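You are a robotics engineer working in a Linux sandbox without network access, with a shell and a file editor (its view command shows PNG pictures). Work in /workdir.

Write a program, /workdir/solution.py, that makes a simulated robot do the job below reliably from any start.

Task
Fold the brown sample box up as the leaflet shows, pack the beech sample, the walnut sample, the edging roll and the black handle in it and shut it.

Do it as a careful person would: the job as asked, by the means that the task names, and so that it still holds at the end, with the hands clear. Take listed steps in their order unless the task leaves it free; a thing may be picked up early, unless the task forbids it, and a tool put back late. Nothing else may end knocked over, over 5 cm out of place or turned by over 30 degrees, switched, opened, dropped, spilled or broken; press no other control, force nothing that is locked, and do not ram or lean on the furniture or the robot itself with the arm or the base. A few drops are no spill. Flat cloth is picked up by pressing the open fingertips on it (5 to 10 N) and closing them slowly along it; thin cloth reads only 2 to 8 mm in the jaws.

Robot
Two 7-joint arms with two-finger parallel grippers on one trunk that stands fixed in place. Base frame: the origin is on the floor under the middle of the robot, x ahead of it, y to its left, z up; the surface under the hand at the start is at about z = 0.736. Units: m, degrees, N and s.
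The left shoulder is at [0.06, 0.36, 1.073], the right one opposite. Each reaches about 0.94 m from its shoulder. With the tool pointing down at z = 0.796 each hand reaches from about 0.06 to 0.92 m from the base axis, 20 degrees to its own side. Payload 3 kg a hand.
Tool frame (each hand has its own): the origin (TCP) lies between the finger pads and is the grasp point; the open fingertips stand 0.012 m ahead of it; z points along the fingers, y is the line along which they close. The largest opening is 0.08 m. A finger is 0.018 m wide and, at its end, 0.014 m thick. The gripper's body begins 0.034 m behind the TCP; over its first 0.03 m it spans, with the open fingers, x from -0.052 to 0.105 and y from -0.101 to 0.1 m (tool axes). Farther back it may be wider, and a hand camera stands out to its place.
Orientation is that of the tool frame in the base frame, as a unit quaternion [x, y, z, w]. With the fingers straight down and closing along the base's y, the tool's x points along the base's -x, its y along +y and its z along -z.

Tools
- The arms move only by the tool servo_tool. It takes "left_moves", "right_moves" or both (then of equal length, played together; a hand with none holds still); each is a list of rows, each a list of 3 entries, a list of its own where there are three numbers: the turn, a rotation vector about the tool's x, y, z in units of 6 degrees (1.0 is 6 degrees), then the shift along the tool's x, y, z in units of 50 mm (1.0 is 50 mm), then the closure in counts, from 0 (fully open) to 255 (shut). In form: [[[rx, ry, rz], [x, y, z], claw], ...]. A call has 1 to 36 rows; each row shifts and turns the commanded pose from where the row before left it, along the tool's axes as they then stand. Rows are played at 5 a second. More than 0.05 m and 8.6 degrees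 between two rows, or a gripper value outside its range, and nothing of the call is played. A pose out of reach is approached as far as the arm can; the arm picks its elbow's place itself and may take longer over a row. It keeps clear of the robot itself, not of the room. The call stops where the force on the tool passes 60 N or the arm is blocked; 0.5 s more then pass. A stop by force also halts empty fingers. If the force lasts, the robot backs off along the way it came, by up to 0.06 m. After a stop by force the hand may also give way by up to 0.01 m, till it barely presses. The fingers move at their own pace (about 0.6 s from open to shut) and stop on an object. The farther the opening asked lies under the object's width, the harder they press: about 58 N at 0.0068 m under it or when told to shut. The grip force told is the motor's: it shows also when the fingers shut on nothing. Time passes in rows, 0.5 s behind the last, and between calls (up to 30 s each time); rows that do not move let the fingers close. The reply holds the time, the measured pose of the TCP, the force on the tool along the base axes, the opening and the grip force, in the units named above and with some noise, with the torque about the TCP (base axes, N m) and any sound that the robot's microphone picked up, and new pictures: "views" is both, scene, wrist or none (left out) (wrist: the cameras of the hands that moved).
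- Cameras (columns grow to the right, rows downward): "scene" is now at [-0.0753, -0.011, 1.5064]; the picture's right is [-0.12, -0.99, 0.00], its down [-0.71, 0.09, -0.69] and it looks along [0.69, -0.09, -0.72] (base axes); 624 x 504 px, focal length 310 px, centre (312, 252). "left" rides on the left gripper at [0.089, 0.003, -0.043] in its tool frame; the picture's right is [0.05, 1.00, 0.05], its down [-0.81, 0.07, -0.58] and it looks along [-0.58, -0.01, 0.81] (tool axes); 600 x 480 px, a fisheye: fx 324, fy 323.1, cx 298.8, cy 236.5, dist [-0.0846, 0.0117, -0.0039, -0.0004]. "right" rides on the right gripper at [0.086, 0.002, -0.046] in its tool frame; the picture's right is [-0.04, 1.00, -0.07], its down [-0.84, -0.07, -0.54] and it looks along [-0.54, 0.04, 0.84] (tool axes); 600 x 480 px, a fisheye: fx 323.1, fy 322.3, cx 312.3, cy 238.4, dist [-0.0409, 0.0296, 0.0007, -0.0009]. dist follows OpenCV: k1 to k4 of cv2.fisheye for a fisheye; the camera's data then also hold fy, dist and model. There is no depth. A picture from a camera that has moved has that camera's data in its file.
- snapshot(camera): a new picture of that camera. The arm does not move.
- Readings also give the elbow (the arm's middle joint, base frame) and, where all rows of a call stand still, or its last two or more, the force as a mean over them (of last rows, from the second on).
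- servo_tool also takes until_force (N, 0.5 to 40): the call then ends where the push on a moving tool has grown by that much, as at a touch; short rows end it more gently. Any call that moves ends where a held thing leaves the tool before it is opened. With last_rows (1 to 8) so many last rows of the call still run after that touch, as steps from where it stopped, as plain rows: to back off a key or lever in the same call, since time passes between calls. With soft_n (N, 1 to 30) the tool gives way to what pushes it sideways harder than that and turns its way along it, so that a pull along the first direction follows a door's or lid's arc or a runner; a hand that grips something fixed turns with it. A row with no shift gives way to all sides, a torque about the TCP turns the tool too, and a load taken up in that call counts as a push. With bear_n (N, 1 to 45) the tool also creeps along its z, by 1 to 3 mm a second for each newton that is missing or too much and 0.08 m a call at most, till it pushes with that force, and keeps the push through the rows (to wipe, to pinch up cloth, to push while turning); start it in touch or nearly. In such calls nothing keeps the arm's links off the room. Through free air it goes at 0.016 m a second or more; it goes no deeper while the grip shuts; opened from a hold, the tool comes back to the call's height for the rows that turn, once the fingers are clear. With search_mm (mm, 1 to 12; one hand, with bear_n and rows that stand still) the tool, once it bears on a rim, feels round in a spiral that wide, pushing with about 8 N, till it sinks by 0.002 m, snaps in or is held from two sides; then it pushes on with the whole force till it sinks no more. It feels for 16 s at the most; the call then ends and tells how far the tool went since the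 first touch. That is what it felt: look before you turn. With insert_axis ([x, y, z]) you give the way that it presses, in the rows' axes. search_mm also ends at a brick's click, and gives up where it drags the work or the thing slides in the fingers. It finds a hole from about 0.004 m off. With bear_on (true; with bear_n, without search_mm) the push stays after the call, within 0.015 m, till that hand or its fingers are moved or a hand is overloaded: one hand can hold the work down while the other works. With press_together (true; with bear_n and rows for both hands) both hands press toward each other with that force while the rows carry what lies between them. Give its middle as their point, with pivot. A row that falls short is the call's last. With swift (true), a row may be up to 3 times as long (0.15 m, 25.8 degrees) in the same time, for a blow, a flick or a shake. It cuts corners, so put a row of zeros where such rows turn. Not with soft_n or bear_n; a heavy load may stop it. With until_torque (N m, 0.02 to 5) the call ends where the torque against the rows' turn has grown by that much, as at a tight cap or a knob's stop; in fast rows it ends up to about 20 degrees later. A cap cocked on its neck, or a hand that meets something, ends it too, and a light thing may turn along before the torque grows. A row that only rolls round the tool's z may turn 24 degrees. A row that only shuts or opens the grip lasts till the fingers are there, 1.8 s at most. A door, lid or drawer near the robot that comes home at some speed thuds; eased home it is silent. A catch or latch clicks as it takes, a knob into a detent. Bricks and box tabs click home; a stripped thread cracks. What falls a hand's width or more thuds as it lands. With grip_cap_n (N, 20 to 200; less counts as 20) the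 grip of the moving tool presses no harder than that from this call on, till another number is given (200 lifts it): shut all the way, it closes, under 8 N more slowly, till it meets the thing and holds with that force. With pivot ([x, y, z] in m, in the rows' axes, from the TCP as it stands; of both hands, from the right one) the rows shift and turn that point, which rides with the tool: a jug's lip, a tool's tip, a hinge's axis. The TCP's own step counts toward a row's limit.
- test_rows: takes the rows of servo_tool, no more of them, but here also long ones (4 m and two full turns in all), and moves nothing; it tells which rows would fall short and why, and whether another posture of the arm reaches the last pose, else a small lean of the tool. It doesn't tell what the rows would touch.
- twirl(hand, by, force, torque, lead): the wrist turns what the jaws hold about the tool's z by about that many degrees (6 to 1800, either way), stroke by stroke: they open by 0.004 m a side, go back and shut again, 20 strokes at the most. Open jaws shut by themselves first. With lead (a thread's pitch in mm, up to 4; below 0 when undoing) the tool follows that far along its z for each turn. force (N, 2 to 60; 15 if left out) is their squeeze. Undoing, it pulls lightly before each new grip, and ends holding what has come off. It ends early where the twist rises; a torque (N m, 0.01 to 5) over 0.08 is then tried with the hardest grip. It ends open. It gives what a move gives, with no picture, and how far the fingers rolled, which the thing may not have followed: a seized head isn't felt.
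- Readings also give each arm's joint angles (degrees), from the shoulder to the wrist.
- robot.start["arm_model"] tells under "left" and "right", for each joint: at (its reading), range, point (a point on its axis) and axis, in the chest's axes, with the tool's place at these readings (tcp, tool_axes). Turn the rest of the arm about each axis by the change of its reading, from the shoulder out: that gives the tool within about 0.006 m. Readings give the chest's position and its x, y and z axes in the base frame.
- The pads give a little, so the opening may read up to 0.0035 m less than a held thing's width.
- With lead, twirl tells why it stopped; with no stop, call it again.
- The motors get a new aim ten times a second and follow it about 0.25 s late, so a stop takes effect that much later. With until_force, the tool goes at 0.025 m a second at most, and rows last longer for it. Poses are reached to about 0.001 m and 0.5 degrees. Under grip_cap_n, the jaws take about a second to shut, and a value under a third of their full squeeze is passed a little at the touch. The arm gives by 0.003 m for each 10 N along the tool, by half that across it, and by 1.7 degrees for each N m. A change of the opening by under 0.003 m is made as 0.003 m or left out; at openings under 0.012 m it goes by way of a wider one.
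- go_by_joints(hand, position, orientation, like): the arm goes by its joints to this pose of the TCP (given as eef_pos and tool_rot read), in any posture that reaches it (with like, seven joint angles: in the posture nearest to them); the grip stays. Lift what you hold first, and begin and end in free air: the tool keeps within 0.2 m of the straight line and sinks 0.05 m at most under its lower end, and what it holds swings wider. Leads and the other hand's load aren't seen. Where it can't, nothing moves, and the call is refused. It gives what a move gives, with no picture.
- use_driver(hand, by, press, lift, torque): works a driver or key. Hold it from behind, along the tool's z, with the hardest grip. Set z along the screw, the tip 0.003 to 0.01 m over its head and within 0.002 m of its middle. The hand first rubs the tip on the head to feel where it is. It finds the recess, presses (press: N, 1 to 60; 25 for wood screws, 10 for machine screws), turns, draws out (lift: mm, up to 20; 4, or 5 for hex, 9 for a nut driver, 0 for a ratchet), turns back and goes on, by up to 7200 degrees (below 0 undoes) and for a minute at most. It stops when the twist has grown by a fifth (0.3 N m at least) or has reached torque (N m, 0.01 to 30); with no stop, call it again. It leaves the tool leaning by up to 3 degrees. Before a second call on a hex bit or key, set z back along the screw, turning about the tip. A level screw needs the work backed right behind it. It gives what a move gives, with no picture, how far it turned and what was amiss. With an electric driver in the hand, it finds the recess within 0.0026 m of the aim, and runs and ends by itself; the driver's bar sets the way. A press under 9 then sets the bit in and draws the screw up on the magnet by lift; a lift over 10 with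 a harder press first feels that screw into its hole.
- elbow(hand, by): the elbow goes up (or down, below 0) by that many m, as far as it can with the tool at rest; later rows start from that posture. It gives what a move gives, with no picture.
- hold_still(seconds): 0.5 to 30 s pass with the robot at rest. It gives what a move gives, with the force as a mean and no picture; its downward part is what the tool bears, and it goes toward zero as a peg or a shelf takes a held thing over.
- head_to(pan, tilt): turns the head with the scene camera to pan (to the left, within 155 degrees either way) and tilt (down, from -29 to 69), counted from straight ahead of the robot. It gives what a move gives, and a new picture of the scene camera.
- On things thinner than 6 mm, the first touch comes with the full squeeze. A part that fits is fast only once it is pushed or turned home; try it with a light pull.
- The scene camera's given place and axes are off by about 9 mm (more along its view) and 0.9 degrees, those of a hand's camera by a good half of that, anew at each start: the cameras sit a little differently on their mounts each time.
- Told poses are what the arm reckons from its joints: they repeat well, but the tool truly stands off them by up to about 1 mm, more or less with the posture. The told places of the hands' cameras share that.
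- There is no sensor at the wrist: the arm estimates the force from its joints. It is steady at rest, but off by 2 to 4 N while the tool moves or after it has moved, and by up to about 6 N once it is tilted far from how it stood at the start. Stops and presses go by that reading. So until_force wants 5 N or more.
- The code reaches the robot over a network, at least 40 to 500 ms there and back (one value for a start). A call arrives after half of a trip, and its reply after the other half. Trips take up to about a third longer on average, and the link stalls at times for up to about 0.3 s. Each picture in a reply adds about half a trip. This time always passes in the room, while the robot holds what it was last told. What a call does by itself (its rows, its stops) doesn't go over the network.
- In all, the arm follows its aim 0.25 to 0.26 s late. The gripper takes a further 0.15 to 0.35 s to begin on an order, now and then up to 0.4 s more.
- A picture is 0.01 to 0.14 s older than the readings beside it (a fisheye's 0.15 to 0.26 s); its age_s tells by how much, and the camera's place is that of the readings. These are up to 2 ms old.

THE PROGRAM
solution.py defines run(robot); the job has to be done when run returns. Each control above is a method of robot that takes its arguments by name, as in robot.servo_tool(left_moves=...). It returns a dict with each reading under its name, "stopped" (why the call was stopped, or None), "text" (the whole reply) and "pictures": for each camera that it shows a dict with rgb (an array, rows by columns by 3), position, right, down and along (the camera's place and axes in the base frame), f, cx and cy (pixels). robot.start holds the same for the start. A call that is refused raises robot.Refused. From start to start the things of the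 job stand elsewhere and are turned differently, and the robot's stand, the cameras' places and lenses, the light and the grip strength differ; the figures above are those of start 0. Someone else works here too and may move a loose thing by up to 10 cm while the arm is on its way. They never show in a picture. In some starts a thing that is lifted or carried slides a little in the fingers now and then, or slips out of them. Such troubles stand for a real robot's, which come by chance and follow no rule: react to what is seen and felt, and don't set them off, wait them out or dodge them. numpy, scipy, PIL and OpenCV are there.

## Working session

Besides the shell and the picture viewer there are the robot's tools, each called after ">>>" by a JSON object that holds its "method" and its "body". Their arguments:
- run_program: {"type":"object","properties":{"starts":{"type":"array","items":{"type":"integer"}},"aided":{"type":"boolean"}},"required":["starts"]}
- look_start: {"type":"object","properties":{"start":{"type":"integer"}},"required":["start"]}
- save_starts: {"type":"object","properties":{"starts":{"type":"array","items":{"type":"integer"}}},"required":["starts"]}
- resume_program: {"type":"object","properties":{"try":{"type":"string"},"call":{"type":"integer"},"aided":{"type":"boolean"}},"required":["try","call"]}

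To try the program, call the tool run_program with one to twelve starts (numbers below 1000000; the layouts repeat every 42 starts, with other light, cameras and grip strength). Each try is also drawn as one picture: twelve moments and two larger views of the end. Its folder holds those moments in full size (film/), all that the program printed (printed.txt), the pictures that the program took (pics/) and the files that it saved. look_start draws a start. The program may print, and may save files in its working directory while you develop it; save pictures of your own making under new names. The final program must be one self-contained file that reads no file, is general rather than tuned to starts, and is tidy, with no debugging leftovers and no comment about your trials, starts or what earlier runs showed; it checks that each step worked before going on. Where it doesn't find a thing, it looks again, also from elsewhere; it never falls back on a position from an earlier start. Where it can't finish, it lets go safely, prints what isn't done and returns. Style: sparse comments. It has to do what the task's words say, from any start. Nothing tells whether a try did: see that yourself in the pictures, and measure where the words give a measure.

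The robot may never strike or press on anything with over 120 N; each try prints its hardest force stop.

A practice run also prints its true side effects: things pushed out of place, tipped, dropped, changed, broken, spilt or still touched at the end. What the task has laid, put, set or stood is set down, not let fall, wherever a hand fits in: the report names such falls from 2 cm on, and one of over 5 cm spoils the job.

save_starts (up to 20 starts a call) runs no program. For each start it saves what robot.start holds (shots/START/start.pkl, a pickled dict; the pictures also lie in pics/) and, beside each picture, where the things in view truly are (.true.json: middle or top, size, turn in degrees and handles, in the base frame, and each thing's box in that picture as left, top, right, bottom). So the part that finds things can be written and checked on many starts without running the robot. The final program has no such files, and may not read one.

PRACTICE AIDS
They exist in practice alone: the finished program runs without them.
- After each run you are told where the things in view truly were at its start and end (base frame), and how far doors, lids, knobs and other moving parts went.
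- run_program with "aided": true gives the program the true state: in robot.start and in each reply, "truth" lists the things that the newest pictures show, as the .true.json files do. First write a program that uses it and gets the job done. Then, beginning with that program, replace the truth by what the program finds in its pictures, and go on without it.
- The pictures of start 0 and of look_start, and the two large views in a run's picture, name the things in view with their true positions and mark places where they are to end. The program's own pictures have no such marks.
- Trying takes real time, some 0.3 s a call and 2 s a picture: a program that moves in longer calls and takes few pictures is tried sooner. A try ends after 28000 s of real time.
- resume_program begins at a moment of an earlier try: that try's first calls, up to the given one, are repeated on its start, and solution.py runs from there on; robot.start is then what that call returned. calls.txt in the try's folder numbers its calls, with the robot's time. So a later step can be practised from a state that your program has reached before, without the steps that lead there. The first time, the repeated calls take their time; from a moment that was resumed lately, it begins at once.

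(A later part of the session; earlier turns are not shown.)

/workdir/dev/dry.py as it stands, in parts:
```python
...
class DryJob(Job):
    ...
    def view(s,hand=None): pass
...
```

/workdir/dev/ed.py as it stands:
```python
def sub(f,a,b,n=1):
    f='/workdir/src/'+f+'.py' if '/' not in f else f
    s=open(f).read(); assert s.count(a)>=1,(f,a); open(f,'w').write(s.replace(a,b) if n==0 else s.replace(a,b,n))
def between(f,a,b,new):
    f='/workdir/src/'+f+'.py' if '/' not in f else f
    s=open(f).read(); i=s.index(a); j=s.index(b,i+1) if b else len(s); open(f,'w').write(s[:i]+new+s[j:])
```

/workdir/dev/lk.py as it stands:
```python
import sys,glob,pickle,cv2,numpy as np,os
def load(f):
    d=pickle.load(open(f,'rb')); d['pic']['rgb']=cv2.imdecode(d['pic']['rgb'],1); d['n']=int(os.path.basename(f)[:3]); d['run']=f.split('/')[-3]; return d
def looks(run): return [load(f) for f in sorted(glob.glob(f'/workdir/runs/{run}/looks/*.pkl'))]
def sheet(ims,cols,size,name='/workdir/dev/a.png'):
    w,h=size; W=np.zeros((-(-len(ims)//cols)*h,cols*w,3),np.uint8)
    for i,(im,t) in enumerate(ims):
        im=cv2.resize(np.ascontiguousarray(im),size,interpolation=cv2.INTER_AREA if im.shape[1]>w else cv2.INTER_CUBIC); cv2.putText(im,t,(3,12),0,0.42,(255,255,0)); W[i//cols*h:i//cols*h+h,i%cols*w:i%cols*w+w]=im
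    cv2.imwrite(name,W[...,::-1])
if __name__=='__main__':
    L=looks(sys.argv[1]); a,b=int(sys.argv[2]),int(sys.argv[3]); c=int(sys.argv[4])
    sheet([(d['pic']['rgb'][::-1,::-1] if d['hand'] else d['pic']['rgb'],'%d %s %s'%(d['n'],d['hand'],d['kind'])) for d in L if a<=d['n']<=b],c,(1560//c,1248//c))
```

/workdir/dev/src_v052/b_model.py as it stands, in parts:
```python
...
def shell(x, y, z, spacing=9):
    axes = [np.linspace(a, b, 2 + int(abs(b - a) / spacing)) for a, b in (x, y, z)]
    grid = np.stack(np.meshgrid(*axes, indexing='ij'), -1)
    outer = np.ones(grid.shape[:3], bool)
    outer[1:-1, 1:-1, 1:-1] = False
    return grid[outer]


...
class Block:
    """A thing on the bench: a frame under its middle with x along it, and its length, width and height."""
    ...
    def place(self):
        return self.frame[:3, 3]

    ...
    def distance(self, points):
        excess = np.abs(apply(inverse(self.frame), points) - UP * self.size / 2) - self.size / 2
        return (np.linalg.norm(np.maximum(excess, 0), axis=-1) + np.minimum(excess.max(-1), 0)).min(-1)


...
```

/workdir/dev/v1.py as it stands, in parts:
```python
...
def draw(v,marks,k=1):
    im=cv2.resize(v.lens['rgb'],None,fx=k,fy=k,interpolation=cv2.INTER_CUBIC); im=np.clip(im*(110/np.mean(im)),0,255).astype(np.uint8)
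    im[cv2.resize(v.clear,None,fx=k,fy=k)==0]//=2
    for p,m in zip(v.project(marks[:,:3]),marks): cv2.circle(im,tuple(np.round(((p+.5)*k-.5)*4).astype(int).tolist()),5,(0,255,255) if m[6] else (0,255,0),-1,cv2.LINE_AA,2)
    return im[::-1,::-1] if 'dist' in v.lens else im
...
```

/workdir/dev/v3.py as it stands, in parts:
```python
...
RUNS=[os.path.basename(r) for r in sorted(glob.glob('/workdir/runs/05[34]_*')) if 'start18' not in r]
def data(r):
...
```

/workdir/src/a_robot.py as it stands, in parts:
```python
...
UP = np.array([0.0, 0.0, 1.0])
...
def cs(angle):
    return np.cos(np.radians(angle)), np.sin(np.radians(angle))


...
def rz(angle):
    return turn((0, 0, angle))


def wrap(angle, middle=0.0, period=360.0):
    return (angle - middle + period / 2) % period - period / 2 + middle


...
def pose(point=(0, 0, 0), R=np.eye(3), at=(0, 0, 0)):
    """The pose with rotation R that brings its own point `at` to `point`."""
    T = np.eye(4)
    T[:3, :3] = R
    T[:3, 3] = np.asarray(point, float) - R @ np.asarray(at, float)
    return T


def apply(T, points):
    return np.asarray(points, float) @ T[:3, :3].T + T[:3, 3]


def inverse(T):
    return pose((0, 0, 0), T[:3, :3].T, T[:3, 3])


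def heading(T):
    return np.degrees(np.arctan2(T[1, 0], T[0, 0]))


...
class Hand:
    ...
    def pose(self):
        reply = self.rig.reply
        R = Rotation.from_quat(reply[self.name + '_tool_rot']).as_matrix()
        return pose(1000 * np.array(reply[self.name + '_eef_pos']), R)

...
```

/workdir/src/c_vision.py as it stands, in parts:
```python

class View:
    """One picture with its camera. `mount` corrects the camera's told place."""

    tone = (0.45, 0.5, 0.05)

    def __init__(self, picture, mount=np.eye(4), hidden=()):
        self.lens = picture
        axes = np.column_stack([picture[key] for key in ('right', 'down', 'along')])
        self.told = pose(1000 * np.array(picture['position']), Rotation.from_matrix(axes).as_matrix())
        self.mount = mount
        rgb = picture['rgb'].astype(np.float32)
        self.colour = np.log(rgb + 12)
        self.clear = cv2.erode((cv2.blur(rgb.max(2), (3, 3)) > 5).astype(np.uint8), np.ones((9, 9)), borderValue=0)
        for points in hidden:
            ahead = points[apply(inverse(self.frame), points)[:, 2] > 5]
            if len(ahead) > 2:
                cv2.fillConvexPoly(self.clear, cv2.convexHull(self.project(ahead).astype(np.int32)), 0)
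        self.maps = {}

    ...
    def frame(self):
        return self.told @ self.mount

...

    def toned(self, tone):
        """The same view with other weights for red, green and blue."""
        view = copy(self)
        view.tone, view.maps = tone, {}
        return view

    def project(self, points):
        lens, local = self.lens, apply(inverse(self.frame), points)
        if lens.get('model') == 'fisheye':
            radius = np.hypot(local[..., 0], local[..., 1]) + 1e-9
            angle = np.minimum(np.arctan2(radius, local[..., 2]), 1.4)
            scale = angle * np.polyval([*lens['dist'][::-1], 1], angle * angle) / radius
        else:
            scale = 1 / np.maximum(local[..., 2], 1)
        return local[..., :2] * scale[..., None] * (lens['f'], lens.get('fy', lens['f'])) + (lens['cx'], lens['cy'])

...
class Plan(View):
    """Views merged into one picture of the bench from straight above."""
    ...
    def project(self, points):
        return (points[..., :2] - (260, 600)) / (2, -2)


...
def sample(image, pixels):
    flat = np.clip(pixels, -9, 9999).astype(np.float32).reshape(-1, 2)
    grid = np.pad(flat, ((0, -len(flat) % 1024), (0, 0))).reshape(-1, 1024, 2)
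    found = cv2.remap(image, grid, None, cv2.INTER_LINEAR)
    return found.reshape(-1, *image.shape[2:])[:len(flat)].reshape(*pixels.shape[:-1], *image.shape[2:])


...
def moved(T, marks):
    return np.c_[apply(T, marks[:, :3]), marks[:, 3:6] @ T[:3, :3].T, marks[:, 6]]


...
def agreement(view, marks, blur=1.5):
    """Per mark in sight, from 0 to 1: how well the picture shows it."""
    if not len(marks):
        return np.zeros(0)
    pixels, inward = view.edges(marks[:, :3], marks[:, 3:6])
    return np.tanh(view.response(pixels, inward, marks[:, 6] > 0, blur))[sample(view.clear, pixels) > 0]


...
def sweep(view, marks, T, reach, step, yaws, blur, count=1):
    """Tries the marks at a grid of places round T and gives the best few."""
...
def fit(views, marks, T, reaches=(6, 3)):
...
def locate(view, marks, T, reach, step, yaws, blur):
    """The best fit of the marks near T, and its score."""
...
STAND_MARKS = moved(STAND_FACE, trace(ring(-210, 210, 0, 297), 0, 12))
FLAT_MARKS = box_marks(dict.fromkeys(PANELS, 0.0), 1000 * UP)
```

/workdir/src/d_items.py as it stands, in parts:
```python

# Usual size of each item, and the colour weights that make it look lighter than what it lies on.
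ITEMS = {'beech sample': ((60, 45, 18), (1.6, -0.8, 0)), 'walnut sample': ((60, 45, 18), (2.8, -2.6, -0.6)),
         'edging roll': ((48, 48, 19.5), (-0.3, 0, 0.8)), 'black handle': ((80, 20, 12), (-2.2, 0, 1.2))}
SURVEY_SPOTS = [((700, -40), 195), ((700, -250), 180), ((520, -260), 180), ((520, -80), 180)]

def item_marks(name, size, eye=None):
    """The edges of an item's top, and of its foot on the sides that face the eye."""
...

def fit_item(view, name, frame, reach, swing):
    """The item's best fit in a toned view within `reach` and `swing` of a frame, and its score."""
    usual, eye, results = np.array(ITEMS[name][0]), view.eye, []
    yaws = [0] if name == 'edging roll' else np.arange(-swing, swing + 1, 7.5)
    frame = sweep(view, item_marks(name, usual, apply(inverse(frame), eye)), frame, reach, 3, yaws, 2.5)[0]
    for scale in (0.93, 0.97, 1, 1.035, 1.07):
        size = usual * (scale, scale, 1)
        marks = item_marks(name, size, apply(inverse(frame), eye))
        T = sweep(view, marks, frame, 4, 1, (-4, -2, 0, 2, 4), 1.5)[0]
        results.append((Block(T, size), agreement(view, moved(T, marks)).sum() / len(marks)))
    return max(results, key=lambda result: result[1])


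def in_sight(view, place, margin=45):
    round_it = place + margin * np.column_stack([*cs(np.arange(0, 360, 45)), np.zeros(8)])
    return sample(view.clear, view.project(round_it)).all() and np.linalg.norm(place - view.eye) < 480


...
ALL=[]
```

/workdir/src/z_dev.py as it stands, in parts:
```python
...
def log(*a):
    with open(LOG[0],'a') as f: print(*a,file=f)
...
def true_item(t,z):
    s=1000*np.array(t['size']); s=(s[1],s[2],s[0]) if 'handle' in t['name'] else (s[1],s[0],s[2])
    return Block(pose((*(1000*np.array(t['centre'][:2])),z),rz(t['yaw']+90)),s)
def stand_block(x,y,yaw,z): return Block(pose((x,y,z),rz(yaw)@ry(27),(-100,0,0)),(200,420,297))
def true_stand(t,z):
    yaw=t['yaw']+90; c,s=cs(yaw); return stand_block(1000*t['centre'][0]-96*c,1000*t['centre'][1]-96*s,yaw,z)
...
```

```bash
cd /workdir && cat > /tmp/a.py <<'E'
import sys; sys.path.insert(0,'/workdir/dev')
from v3 import *
np.set_printoptions(precision=2)
def inner(n,size):
    m=item_marks(n,size); return m[:,:3]+(3.5 if 'handle' in n else 7)*np.cross(UP,m[:,3:6])
def opp(c): return np.stack([c[...,1],c[...,0]-c[...,1],c[...,1]-c[...,2]],-1)
res={n:[] for n in ITEMS}; bgd=[]
for r in RUNS:
    L,B=data(r); H=[d for d in L if d['kind']=='hover' and d['hand']=='right' and d['stage']=='finding the things']; V=[view(d,d['mount']) for d in H]
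    T=[d for d in L if d['stage']=='finding the things'][-1]['T']; out=r[9:].ljust(3)
    g=np.stack(np.meshgrid(np.arange(400,800,10),np.arange(-250,-50,10),[B[2,3]]),-1).reshape(-1,3)
    plan=Plan(V,B[2,3]+16); bench=np.median(sample(plan.colour,plan.project(g)),0); card=np.median(sample(plan.colour,plan.project(apply(B,shell((-70,70),(-70,70),(0,1))))),0)
    out+=' card'+''.join('%4.0f'%x for x in 100*opp(card-bench))
    for n in ITEMS:
        t=true_item(T[n],B[2,3]); v=min((v for v in V if in_sight(v,t.place)),key=lambda v:np.linalg.norm(v.eye-t.place))
        a=np.median(sample(v.colour,v.project(apply(t.frame,inner(n,t.size)))),0)
        ringp=t.place+52*np.column_stack([*cs(np.arange(0,360,10)),np.zeros(36)]); b=np.median(sample(v.colour,v.project(ringp)),0)
        out+=' | '+n[:2]+''.join('%4.0f'%x for x in 100*opp(a-b)); bgd.append(opp(b-bench)); res[n].append(opp(a-card))
    print(out)
print(np.std(bgd,0),np.abs(bgd).max(0))
for n in res: print(n,np.mean(res[n],0),np.std(res[n],0))
E
python3 /tmp/a.py
```

```text
1   card  57  -1  18 | be  69  21  18 | wa  16  11  10 | ed 112 -16  -6 | bl  -7 -19  -4
2   card -26   2  22 | be  65  -8  10 | wa  -1  16  20 | ed  87 -16  -5 | bl -44 -19  -9
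4   card  41   2   9 | be  57  21   6 | wa  -5  22   7 | ed  97 -11 -19 | bl  67 -13 -16
13  card  22   4   7 | be  51  13   3 | wa   6  11   1 | ed  70 -15 -13 | bl -10 -13 -15
14  card  34  -2  22 | be  58  13  18 | wa  -4  12  15 | ed  93 -15   1 | bl -34 -13   0
15  card  26  -1   7 | be  63  14   6 | wa   7  12   4 | ed  84 -12 -14 | bl -14 -16 -22
17  card  19   5  23 | be  52  23  15 | wa  -9  24  15 | ed  90 -16  -8 | bl -42 -16 -13
21  card  49   6  -6 | be  68  23  -3 | wa   9  20   0 | ed 102  -9 -32 | bl -14  -1 -12
23  card  14   7   3 | be  53   8  -1 | wa -13  24   6 | ed  80  -9 -16 | bl -44  -8 -19
25  card   7   5  -4 | be  70  18  -3 | wa   2  22  -1 | ed  89 -11 -27 | bl -11 -13 -25
31  card  43  -5  16 | be  62  14  13 | wa  -7  15   9 | ed 103 -19 -10 | bl -34 -22  -9
5   card  37  -5  15 | be  66  14  12 | wa  19   5  10 | ed 103 -17  -6 | bl  24 -22  -9
8   card  29   6   7 | be  59  21   2 | wa  -1  17   1 | ed  78  -8 -18 | bl -20  -9 -17
9   card  30  -4  15 | be  65  15   8 | wa  -3  16  11 | ed  95 -16  -9 | bl -42 -19 -12
[0.13 0.02 0.01] [0.56 0.06 0.04]
beech sample [ 0.28  0.14 -0.04] [0.23 0.08 0.04]
walnut sample [-0.39  0.15 -0.03] [0.19 0.04 0.05]
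edging roll [ 0.57 -0.15 -0.24] [0.11 0.02 0.03]
black handle [-0.51 -0.15 -0.24] [0.29 0.04 0.06]
```

```bash
cd /workdir && python3 - <<'E'
import sys; sys.path.insert(0,'dev')
from ed import *
V='c_vision'
sub(V,"tone = (0.45, 0.5, 0.05)","tone = (1, 0, 0)")
sub(V,"self.colour = np.log(rgb + 12)","self.colour = np.log(rgb + 12) @ np.float32([(0.45, 0.5, 0.05), (1, -1, 0), (0, 1, -1)]).T")
sub(V,'''One picture with its camera. `mount` corrects the camera's told place.''','''One picture, as lightness, redness and yellowness, with its camera. `mount` corrects the camera's place.''')
between(V,"    def toned(","    def project(",'''    def toned(self, contrast):
        """The same view, with what differs from its ground by `contrast` looking light."""
        view, weights = copy(self), contrast / COLOUR_NOISE
        view.tone, view.maps = 0.08 * weights / COLOUR_NOISE / (np.linalg.norm(weights) + 1e-6), {}
        return view

    def colour_at(self, points):
        return np.median(sample(self.colour, self.project(points)), axis=0)

''')
sub(V,"class View:","COLOUR_NOISE = np.array([0.1, 0.035, 0.045])\n\n\nclass View:")
I='d_items'
between(I,"# Usual size","SURVEY_SPOTS",'''# Each item's usual size, and its colour less that of the card.
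ITEMS = {'beech sample': ((60, 45, 18), (0.35, 0.14, -0.04)), 'walnut sample': ((60, 45, 18), (-0.3, 0.15, -0.03)),
         'edging roll': ((48, 48, 19.5), (0.55, -0.15, -0.24)), 'black handle': ((80, 20, 12), (-0.6, -0.15, -0.24))}
''')
between(I,"def fit_item","def in_sight",'''def circle(place, radius, count=36):
    return place + radius * np.column_stack([*cs(np.linspace(0, 360, count + 1)), np.zeros(count + 1)])


def item_colours(view, name, frame):
    marks = item_marks(name, ITEMS[name][0])
    within = marks[:, :3] + (3.5 if name == 'black handle' else 7) * np.cross(UP, marks[:, 3:6])
    return view.colour_at(apply(frame, within)), view.colour_at(circle(frame[:3, 3], 50))


def fit_item(view, name, frame, card, reach=6, swing=7.5):
    """The item's best fit within `reach` and `swing` of a frame, and a score for its edges and its colour."""
    usual, colour = np.array(ITEMS[name][0]), card + ITEMS[name][1]
    yaws = [0] if name == 'edging roll' else np.arange(-swing, swing + 1, 7.5)
    rough = view.toned(colour - item_colours(view, name, frame)[1])
    results = []
    for start in [frame, frame @ pose((0, -6, 0), rz(180))][:2 if name == 'black handle' else 1]:
        start = sweep(rough, item_marks(name, usual, apply(inverse(start), view.eye)), start, reach, 3, yaws, 2.5)[0]
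        fine = view.toned(np.subtract(*item_colours(view, name, start)))
        for scale in (0.93, 0.97, 1, 1.035, 1.07):
            size = usual * (scale, scale, 1)
            marks = item_marks(name, size, apply(inverse(start), view.eye))
            T = sweep(fine, marks, start, 5, 1, (-5, -2.5, 0, 2.5, 5), 1.8)[0]
            results.append((Block(T, size), agreement(fine, moved(T, marks), 1.8).sum() / len(marks)))
    item, score = max(results, key=lambda result: result[1])
    own, ground = item_colours(view, name, item.frame)
    ground_is_card = np.linalg.norm((ground - card)[1:]) < 0.04
    own[0] += card[0] - ground[0] - (0.1 if ground_is_card else 0.3)
    unlike = np.linalg.norm((own - colour) / (0.5 if name == 'black handle' else 0.2, 0.09, 0.09))
    return item, score - 0.2 * max(0, unlike - 1.3)


''')
between(I,"def in_sight","ALL=[]",'''def in_sight(view, place):
    return sample(view.clear, view.project(circle(place, 45))).all() and np.linalg.norm(place - view.eye) < 480


def search_item(views, plan, name, height, card, allowed):
    """The item's best fit anywhere on the bench where `allowed` says it can be, and its score."""
    usual, colour = ITEMS[name]
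    yaws = np.arange(0, {'edging roll': 1, 'black handle': 360}.get(name, 180), 12)
    toned, results = plan.toned(card + colour - plan.bench), [(None, 0.0)]
    for T in sweep(toned, item_marks(name, usual)[::2], pose((670, -150, height)), 410, 5, yaws, 1.5, 60):
        nearest = sorted((view for view in views if in_sight(view, T[:3, 3])),
                         key=lambda view: np.linalg.norm(view.eye - T[:3, 3]))[:2]
        if nearest and len(results) < 9 and allowed(T[:3, 3]):
            fits = [fit_item(view, name, T, card) for view in nearest]
            apart = np.linalg.norm(fits[0][0].place - fits[-1][0].place)
            results.append((fits[0][0], np.mean([score for _, score in fits]) - 0.01 * max(0, apart - 5)))
    ALL[:] = results
    return max(results, key=lambda result: result[1])
''')
E
dev/build; cat > dev/v4.py <<'E'
import sys; sys.path.insert(0,'/workdir/dev')
from v3 import *
def ierr(b,t,n):
    e=inverse(t.frame)@b.frame; return np.array([*e[:2,3],0 if 'roll' in n else wrap(heading(e),0,360 if 'handle' in n else 180),b.size[0]-t.size[0]])
def prep(r):
    L,B=data(r); H=[d for d in L if d['kind']=='hover' and d['hand']=='right' and d['stage']=='finding the things']; V=[view(d,d['mount']) for d in H]
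    plan=Plan(V,B[2,3]+16); card=plan.colour_at(apply(B,shell((-70,70),(-70,70),(0,1)))); plan.bench=plan.colour_at(shell((400,800),(-250,-50),(B[2,3],B[2,3]+1)))
    return L,B,V,plan,card
if __name__=='__main__':
  for r in RUNS:
    t0=time.time(); L,B,V,plan,card=prep(r); T=[d for d in L if d['stage']=='finding the things'][-1]['T']
    S,_=locate(view(L[0]),STAND_MARKS,pose((850,150,B[2,3])),300,12,np.arange(-12,13,4),2.0); st=stand_block(*S[:2,3],heading(S),B[2,3]); out=r[9:]
    def allowed(p):
        c=sample(cv2.blur(plan.colour,(5,5)),plan.project(circle(p,55)))
        return st.distance(p[None])>5 and (np.linalg.norm((c-plan.bench)/(0.6,0.06,0.06),axis=1)<1).mean()>0.3
    for n in ITEMS:
        t=true_item(T[n],B[2,3]); b,s=search_item(V,plan,n,B[2,3],card,allowed)
        wrong=max([(sc,bb.place[:2].round()) for bb,sc in ALL[1:] if np.linalg.norm(bb.place-t.place)>25]+[(0,'')],key=lambda x:x[0])
        out+=' | %s %.2f/%.2f %s'%(n[:2],s,wrong[0],b and ierr(b,t,n).round().astype(int))+(str(wrong[1]) if wrong[0]>s-.2 else '')
    print(out,'%.0fs'%(time.time()-t0))
E
python3 dev/v4.py
```

```text
1 | be 0.84/0.60 [-1  2  2 -1] | wa 0.78/0.30 [ 0  0 -1  1] | ed 1.00/0.00 [0 2 0 1] | bl 0.66/0.22 [-4 -1  2  2] 8s
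2 | be 0.82/0.52 [-3  0 -1 -2] | wa 0.80/0.34 [0 1 0 0] | ed 0.29/0.29 [-253 -157    0    3][ 792. -263.] | bl 0.76/0.30 [ 0 -4  0 -2] 9s
4 | be 0.98/0.48 [0 0 0 0] | wa 0.83/0.57 [ 1  0  1 -2] | ed 1.00/0.00 [1 0 0 2] | bl 0.65/0.14 [-3 -2  2 -1] 9s
13 | be 0.94/0.39 [-1 -1  1 -1] | wa 0.70/0.61 [1 0 0 1][ 732. -200.] | ed 1.00/0.00 [ 1 -1  0  0] | bl 0.79/0.41 [2 1 0 0] 8s
14 | be 0.97/0.35 [1 1 1 0] | wa 0.67/0.59 [-2  4 -1  2][695. -27.] | ed 1.00/0.00 [1 0 0 1] | bl 0.73/0.42 [-2  0  1 -3] 8s
15 | be 0.99/0.56 [ 0 -1  1  1] | wa 0.77/0.55 [ 0  0  0 -1] | ed 1.00/0.00 [-1 -2  0  2] | bl 0.62/0.35 [ 1  3  0 -2] 9s
17 | be 0.94/0.40 [ 1 -1  0 -2] | wa 0.80/0.58 [ 3 -1 -1  2] | ed 0.99/0.17 [0 0 0 0] | bl 0.75/0.47 [-1  2  0 -2] 8s
21 | be 0.98/0.45 [0 0 2 0] | wa 0.66/0.41 [-2  2  1  0] | ed 0.99/0.37 [-1  1  0  0] | bl 0.77/0.40 [   3   -1 -167    0] 8s
23 | be 0.95/0.34 [-1  1  0 -1] | wa 0.78/0.56 [-1 -2  1 -1] | ed 0.99/0.01 [-1 -2  0  1] | bl 0.73/0.27 [ 2  0 -1 -1] 8s
25 | be 0.98/0.70 [0 0 2 1] | wa 0.79/0.46 [ 1 -1  0 -1] | ed 0.99/0.26 [0 0 0 1] | bl 0.81/0.22 [-3 -1 -2 -2] 9s
31 | be 0.97/0.32 [ 0  0 -2  0] | wa 0.71/0.51 [0 0 1 2][ 586. -101.] | ed 1.00/0.00 [-2 -2  0  2] | bl 0.80/0.38 [ 0  1 -2 -1] 9s
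5 | be 0.98/0.55 [0 0 0 0] | wa 0.75/0.48 [1 0 0 0] | ed 1.00/0.00 [0 1 0 2] | bl 0.66/0.37 [ 0 -5 -1 -5] 8s
8 | be 0.96/0.41 [ 0  0 -1 -1] | wa 0.70/0.53 [ 1 -2  2  1][469. -70.] | ed 1.00/0.32 [1 0 0 3] | bl 0.60/0.34 [8 7 4 0] 9s
9 | be 0.98/0.46 [0 1 1 1] | wa 0.80/0.51 [-1  0  0  1] | ed 1.00/0.00 [-1  1  0  1] | bl 0.76/0.24 [-1 -2 -1 -3] 8s
```

```bash
cd /workdir && cat > /tmp/a.py <<'E'
import sys; sys.path.insert(0,'/workdir/dev')
from v4 import *
ims=[]
for r in RUNS:
    L,B=data(r); V=[view(d,d['mount']) for d in L if d['kind'] in('hover','look') and d['stage']=='finding the things']; T=[d for d in L if d['stage']=='finding the things'][-1]['T']
    sc=view(L[0]); S,s0=locate(sc,STAND_MARKS,pose((850,150,B[2,3])),300,12,np.arange(-12,13,4),2.0)
    B0,_=locate(sc,FLAT_MARKS,B,40,8,(-3,0,3),2.0); S1=B@inverse(B0)@S
    v=max(V,key=lambda v:len(agreement(v,moved(S1,STAND_MARKS))))
    S2,s2=locate(v,STAND_MARKS,S1,30,6,(-3,0,3),3.0); S3=fit(V,STAND_MARKS,S2,(4,2))
    t=true_stand(T['leaflet'],B[2,3]) if 'leaflet' in T else None
    def e(S):
        if t is None: return ''
        l=T['leaflet']; return np.r_[apply(inverse(S),1000*np.array(l['centre'])),wrap(l['yaw']+90-heading(S))].round()
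    print(r,e(S),e(S1),e(S2),e(S3),'%.2f %.2f'%(s0,s2),t and np.round(1000*np.array(T['leaflet']['size'])))
    ims.append((draw(v,moved(S3,STAND_MARKS))[:260],r))
sheet(ims[:9],3,(520,225))
E
python3 /tmp/a.py
```

```text
053_start1 [106.   4. 133.   0.] [ 95.  -1. 133.   0.] [ 95.  -0. 133.  -1.] [ 95.   0. 133.  -1.] 0.95 0.98 [420. 193. 265.]
053_start2 [ 88.  20. 133.   0.] [ 91.   0. 133.  -0.] [ 95.  -1. 133.  -0.] [ 95.  -0. 133.  -0.] 0.74 0.90 [420. 193. 265.]
053_start4 [112. -25. 132.  -1.] [ 94.   5. 132.  -0.] [ 93.   1. 132.   0.] [ 93.   1. 132.   0.] 0.74 0.92 [420. 193. 265.]
054_start13 [ 88.  -2. 133.  -2.] [ 88.  -4. 133.  -1.] [ 93.  -1. 133.   0.] [ 92.  -1. 133.  -0.] 0.74 0.82 [420. 193. 265.]
054_start14 [ 91.  -2. 132.  -0.] [ 92.  -1. 132.   0.] [ 94.  -1. 132.   0.] [ 94.  -1. 132.   0.] 0.90 0.98 [420. 193. 265.]
054_start15 [113.  15. 133.  -1.] [ 99.   6. 133.  -1.] [ 94.   0. 133.  -0.] [ 93.  -0. 133.  -0.] 0.87 0.99 [420. 193. 265.]
054_start17 [ 95.  -1. 132.   1.] [ 90.   1. 132.   1.] [ 93.   3. 132.   0.] [ 93.   2. 132.   0.] 0.84 0.96 [420. 193. 265.]
054_start21     0.82 0.93 None
054_start23 [ 89.  11. 133.  -0.] [ 92.  -0. 133.  -0.] [ 91.  -2. 133.  -0.] [ 92.  -1. 133.  -0.] 0.86 0.93 [420. 193. 265.]
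054_start25 [ 86.  -3. 133.  -1.] [ 90.   3. 133.  -1.] [ 94.   1. 133.   0.] [ 94.   2. 133.   0.] 0.76 0.91 [420. 193. 265.]
054_start31 [ 78. -12. 132.   1.] [ 89.  -1. 132.   0.] [ 92.  -0. 132.  -0.] [ 92.   0. 132.  -0.] 0.77 0.97 [420. 193. 265.]
054_start5 [104.  -4. 133.   1.] [ 99.   6. 133.   1.] [ 94.  -0. 133.  -0.] [ 94.  -0. 133.  -0.] 0.93 1.00 [420. 193. 265.]
054_start8 [ 78.  -7. 132.  -4.] [ 90.  -2. 132.  -4.] [ 95.   2. 132.  -0.] [ 94.   1. 132.  -0.] 0.75 0.93 [420. 193. 265.]
054_start9     0.82 0.81 None
```

View /workdir/dev/a.png

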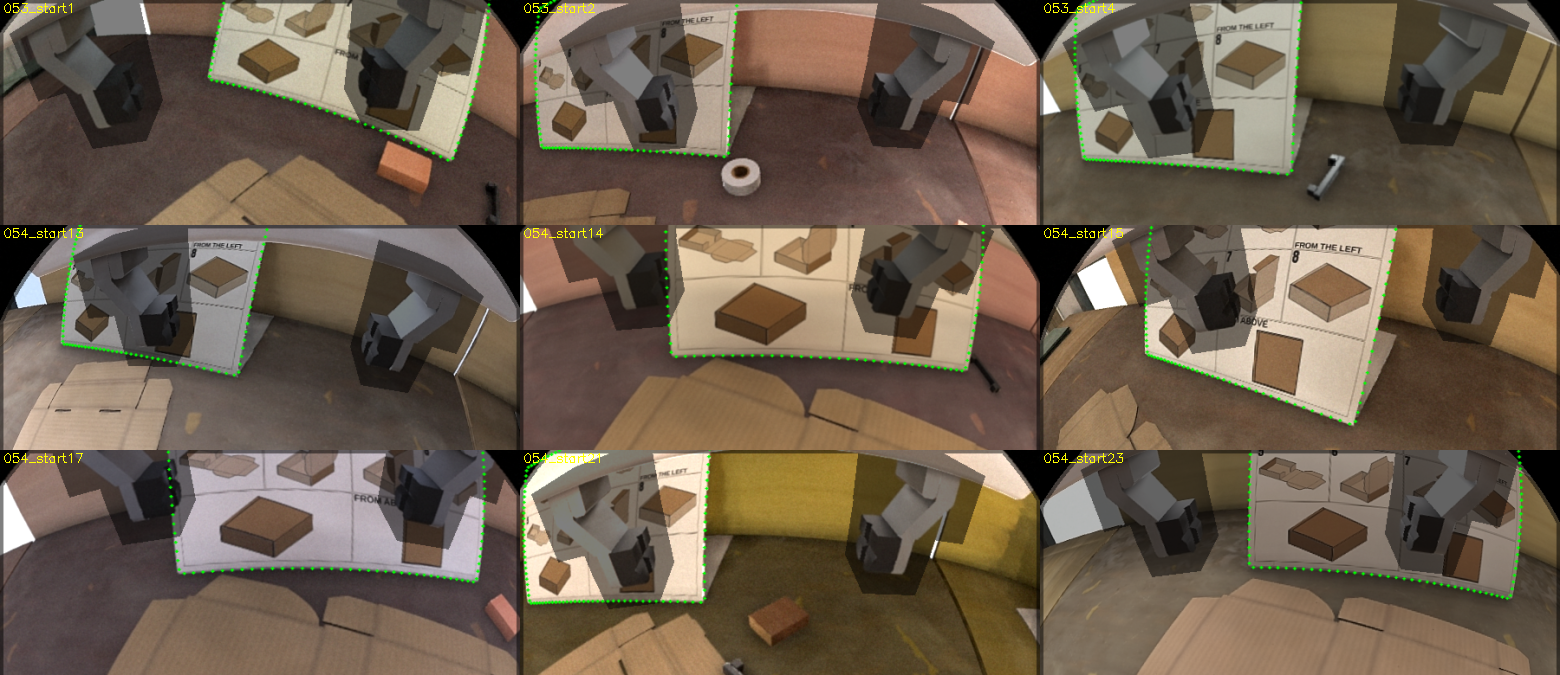

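```bash
cd /workdir && for s in 9 15; do tail -n 9 runs/054_start$s/trace.txt; ls runs/054_start$s/pics | tail -4; done; python3 - <<'E'
import sys,glob; sys.path.insert(0,'/workdir/dev')
from lk import *
ims=[]
for s in (9,15):
    f=sorted(glob.glob(f'/workdir/runs/054_start{s}/pics/*right.png'))[-2:]
    ims+=[(cv2.imread(x)[::-1,::-1,::-1],x[-30:]) for x in f]
sheet(ims,4,(390,312))
E
```

```text
57 travel servo t89
58 view hold_ t90
59 view snaps t90
60 pick servo t93
61 pick servo t94 r:e 0.9 0.4 10.8 r:F -4 -5 25
62 pick servo t98 r:e -0.1 -0.1 0.4 r:F 1 -1 0
63 run snaps t98
64 run snaps t98
65 run snaps t98
079_left.json
079_left.png
080_right.json
080_right.png
56 travel servo t81
57 view hold_ t82
58 view snaps t82
59 pick servo t84
60 pick servo t86
61 pick servo t89
62 run snaps t89
63 run snaps t89
64 run snaps t89
076_left.json
076_left.png
077_right.json
077_right.png
```

View /workdir/dev/a.png

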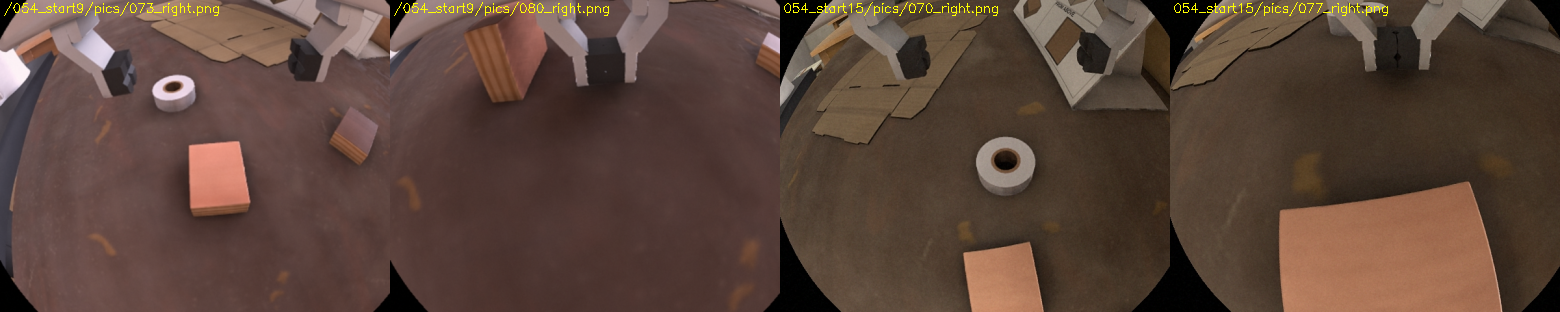

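```bash
cd /workdir && for s in 3 0; do awk '$1>=378' runs/052_start$s/trace.txt | cut -c1-170; done; python3 - <<'E'
import sys,glob; sys.path.insert(0,'/workdir/dev')
from lk import *
ims=[]
for s in (0,3):
    ims+=[(d['pic']['rgb'][::-1,::-1],'%d %d'%(s,d['n'])) for d in looks(f'052_start{s}')[-3:]]
sheet(ims,3,(520,416))
E
```

```text
378 run hold_ t689 box 0 -0 -1 y0 t0
379 travel servo t690
380 pinch servo t692 r:e 0.2 1.3 1.5
381 pinch servo t694 r:g30.0
382 pinch servo t695 r:g2.3
383 shut servo t696 r:e 1.4 0.9 3.8 r:F 0 -0 10
384 shut servo t702 back=86 lid=5 box 2 -2 0 y-1 t0
385 shut servo t703 back=90 lid=28
386 shut servo t704 lid=34 l:e 1.7 0.5 1.0 r:F 0 -0 6
387 shut hold_ t708 wing-=92
388 shut servo t710 box 2 -4 -1 y-1 t0 r:e 1.4 -0.8 4.0 r:F -0 -0 -1
389 shut servo t712 lid=32 box 1 -8 -1 y-1 t0 r:e 0.1 -0.4 1.0
390 shut servo t714 lid=59 box 0 -14 -1 y-1 t0
391 record snaps t714
392 shut servo t715 box -0 -0 -1 y-0 t0 r:g19.8
393 shut servo t719 lid=57 flap=79 l:e 2.0 1.8 2.9 l:F -1 2 7
394 shut servo t721 flap=98 box 2 -15 -1 y-1 t0 l:e 3.3 2.3 6.0 l:F -0 7 14 r:e 1.2 -1.8 -1.2 r:F 1 -6 -5
395 shut servo t722 lid=61 flap=110 l:e 2.9 0.6 5.1 l:F 1 2 7 r:e 0.3 -0.0 -0.5
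396 shut servo t722 lid=63 l:e 2.7 1.2 7.0 l:F -2 4 16 r:e -0.0 -0.0 -1.8
397 shut servo t723 lid=67 flap=121 box 2 -17 -1 y-1 t0 l:e 2.8 -0.5 6.2
398 shut servo t724 lid=74 flap=64 box 1 -14 -1 y-0 t0 l:e 1.1 0.2 0.4 l:F 0 -1 2 r:e 0.6 0.8 1.0 r:F 2 -2 -1
399 shut servo t725 lid=85 flap=44 l:e 1.8 -0.2 2.8
400 shut hold_ t733
401 shut servo t734 back=86 lid=76 flap=55 l:e 0.5 0.5 -0.1
402 rise servo t735 flap=59
403 rest servo t737 lid=74 flap=63
404 travel servo t739
405 record snaps t739
406 rest servo t743 lid=48 box -0 -0 -1 y0 t0
407 run hold_ t744
378 record snaps t699
379 run hold_ t701 box -0 -0 1 y0 t0
380 travel servo t702
381 pinch servo t704
382 pinch servo t705 r:g30.0
383 pinch servo t708 r:g2.8
384 shut servo t709 r:e -0.1 0.2 2.7 r:F -2 -4 9
385 shut servo t714 back=86 lid=5 l:e 0.3 1.1 0.4
386 shut servo t716 back=90 lid=27
387 shut servo t717 lid=35
388 shut hold_ t721
389 shut servo t722 r:F 1 -2 1
390 shut servo t724 r:e -0.5 0.4 0.3
391 shut servo t726 lid=62 box -1 -6 1 y0 t0
392 record snaps t726
393 shut servo t728 box -1 -0 1 y0 t0 r:g20.2
394 shut servo t732 ear++=89 back=84 lid=70 flap=96 r:e 0.7 -0.6 0.2
395 shut servo t733 back=88 flap=99
396 shut servo t734 lid=73
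397 shut servo t735 lid=78 flap=94
398 shut servo t736 lid=80
399 shut servo t736 r:e -0.8 0.7 0.5
400 shut servo t738 back=90 lid=89 flap=91
401 shut hold_ t746
402 shut servo t746 back=87 lid=92 flap=87
403 rise servo t748
404 rest servo t751 l:e 0.2 -0.2 0.4
405 travel servo t753 r:e 0.6 -0.4 -0.6
406 record snaps t753
407 rest servo t756
408 run hold_ t758
```

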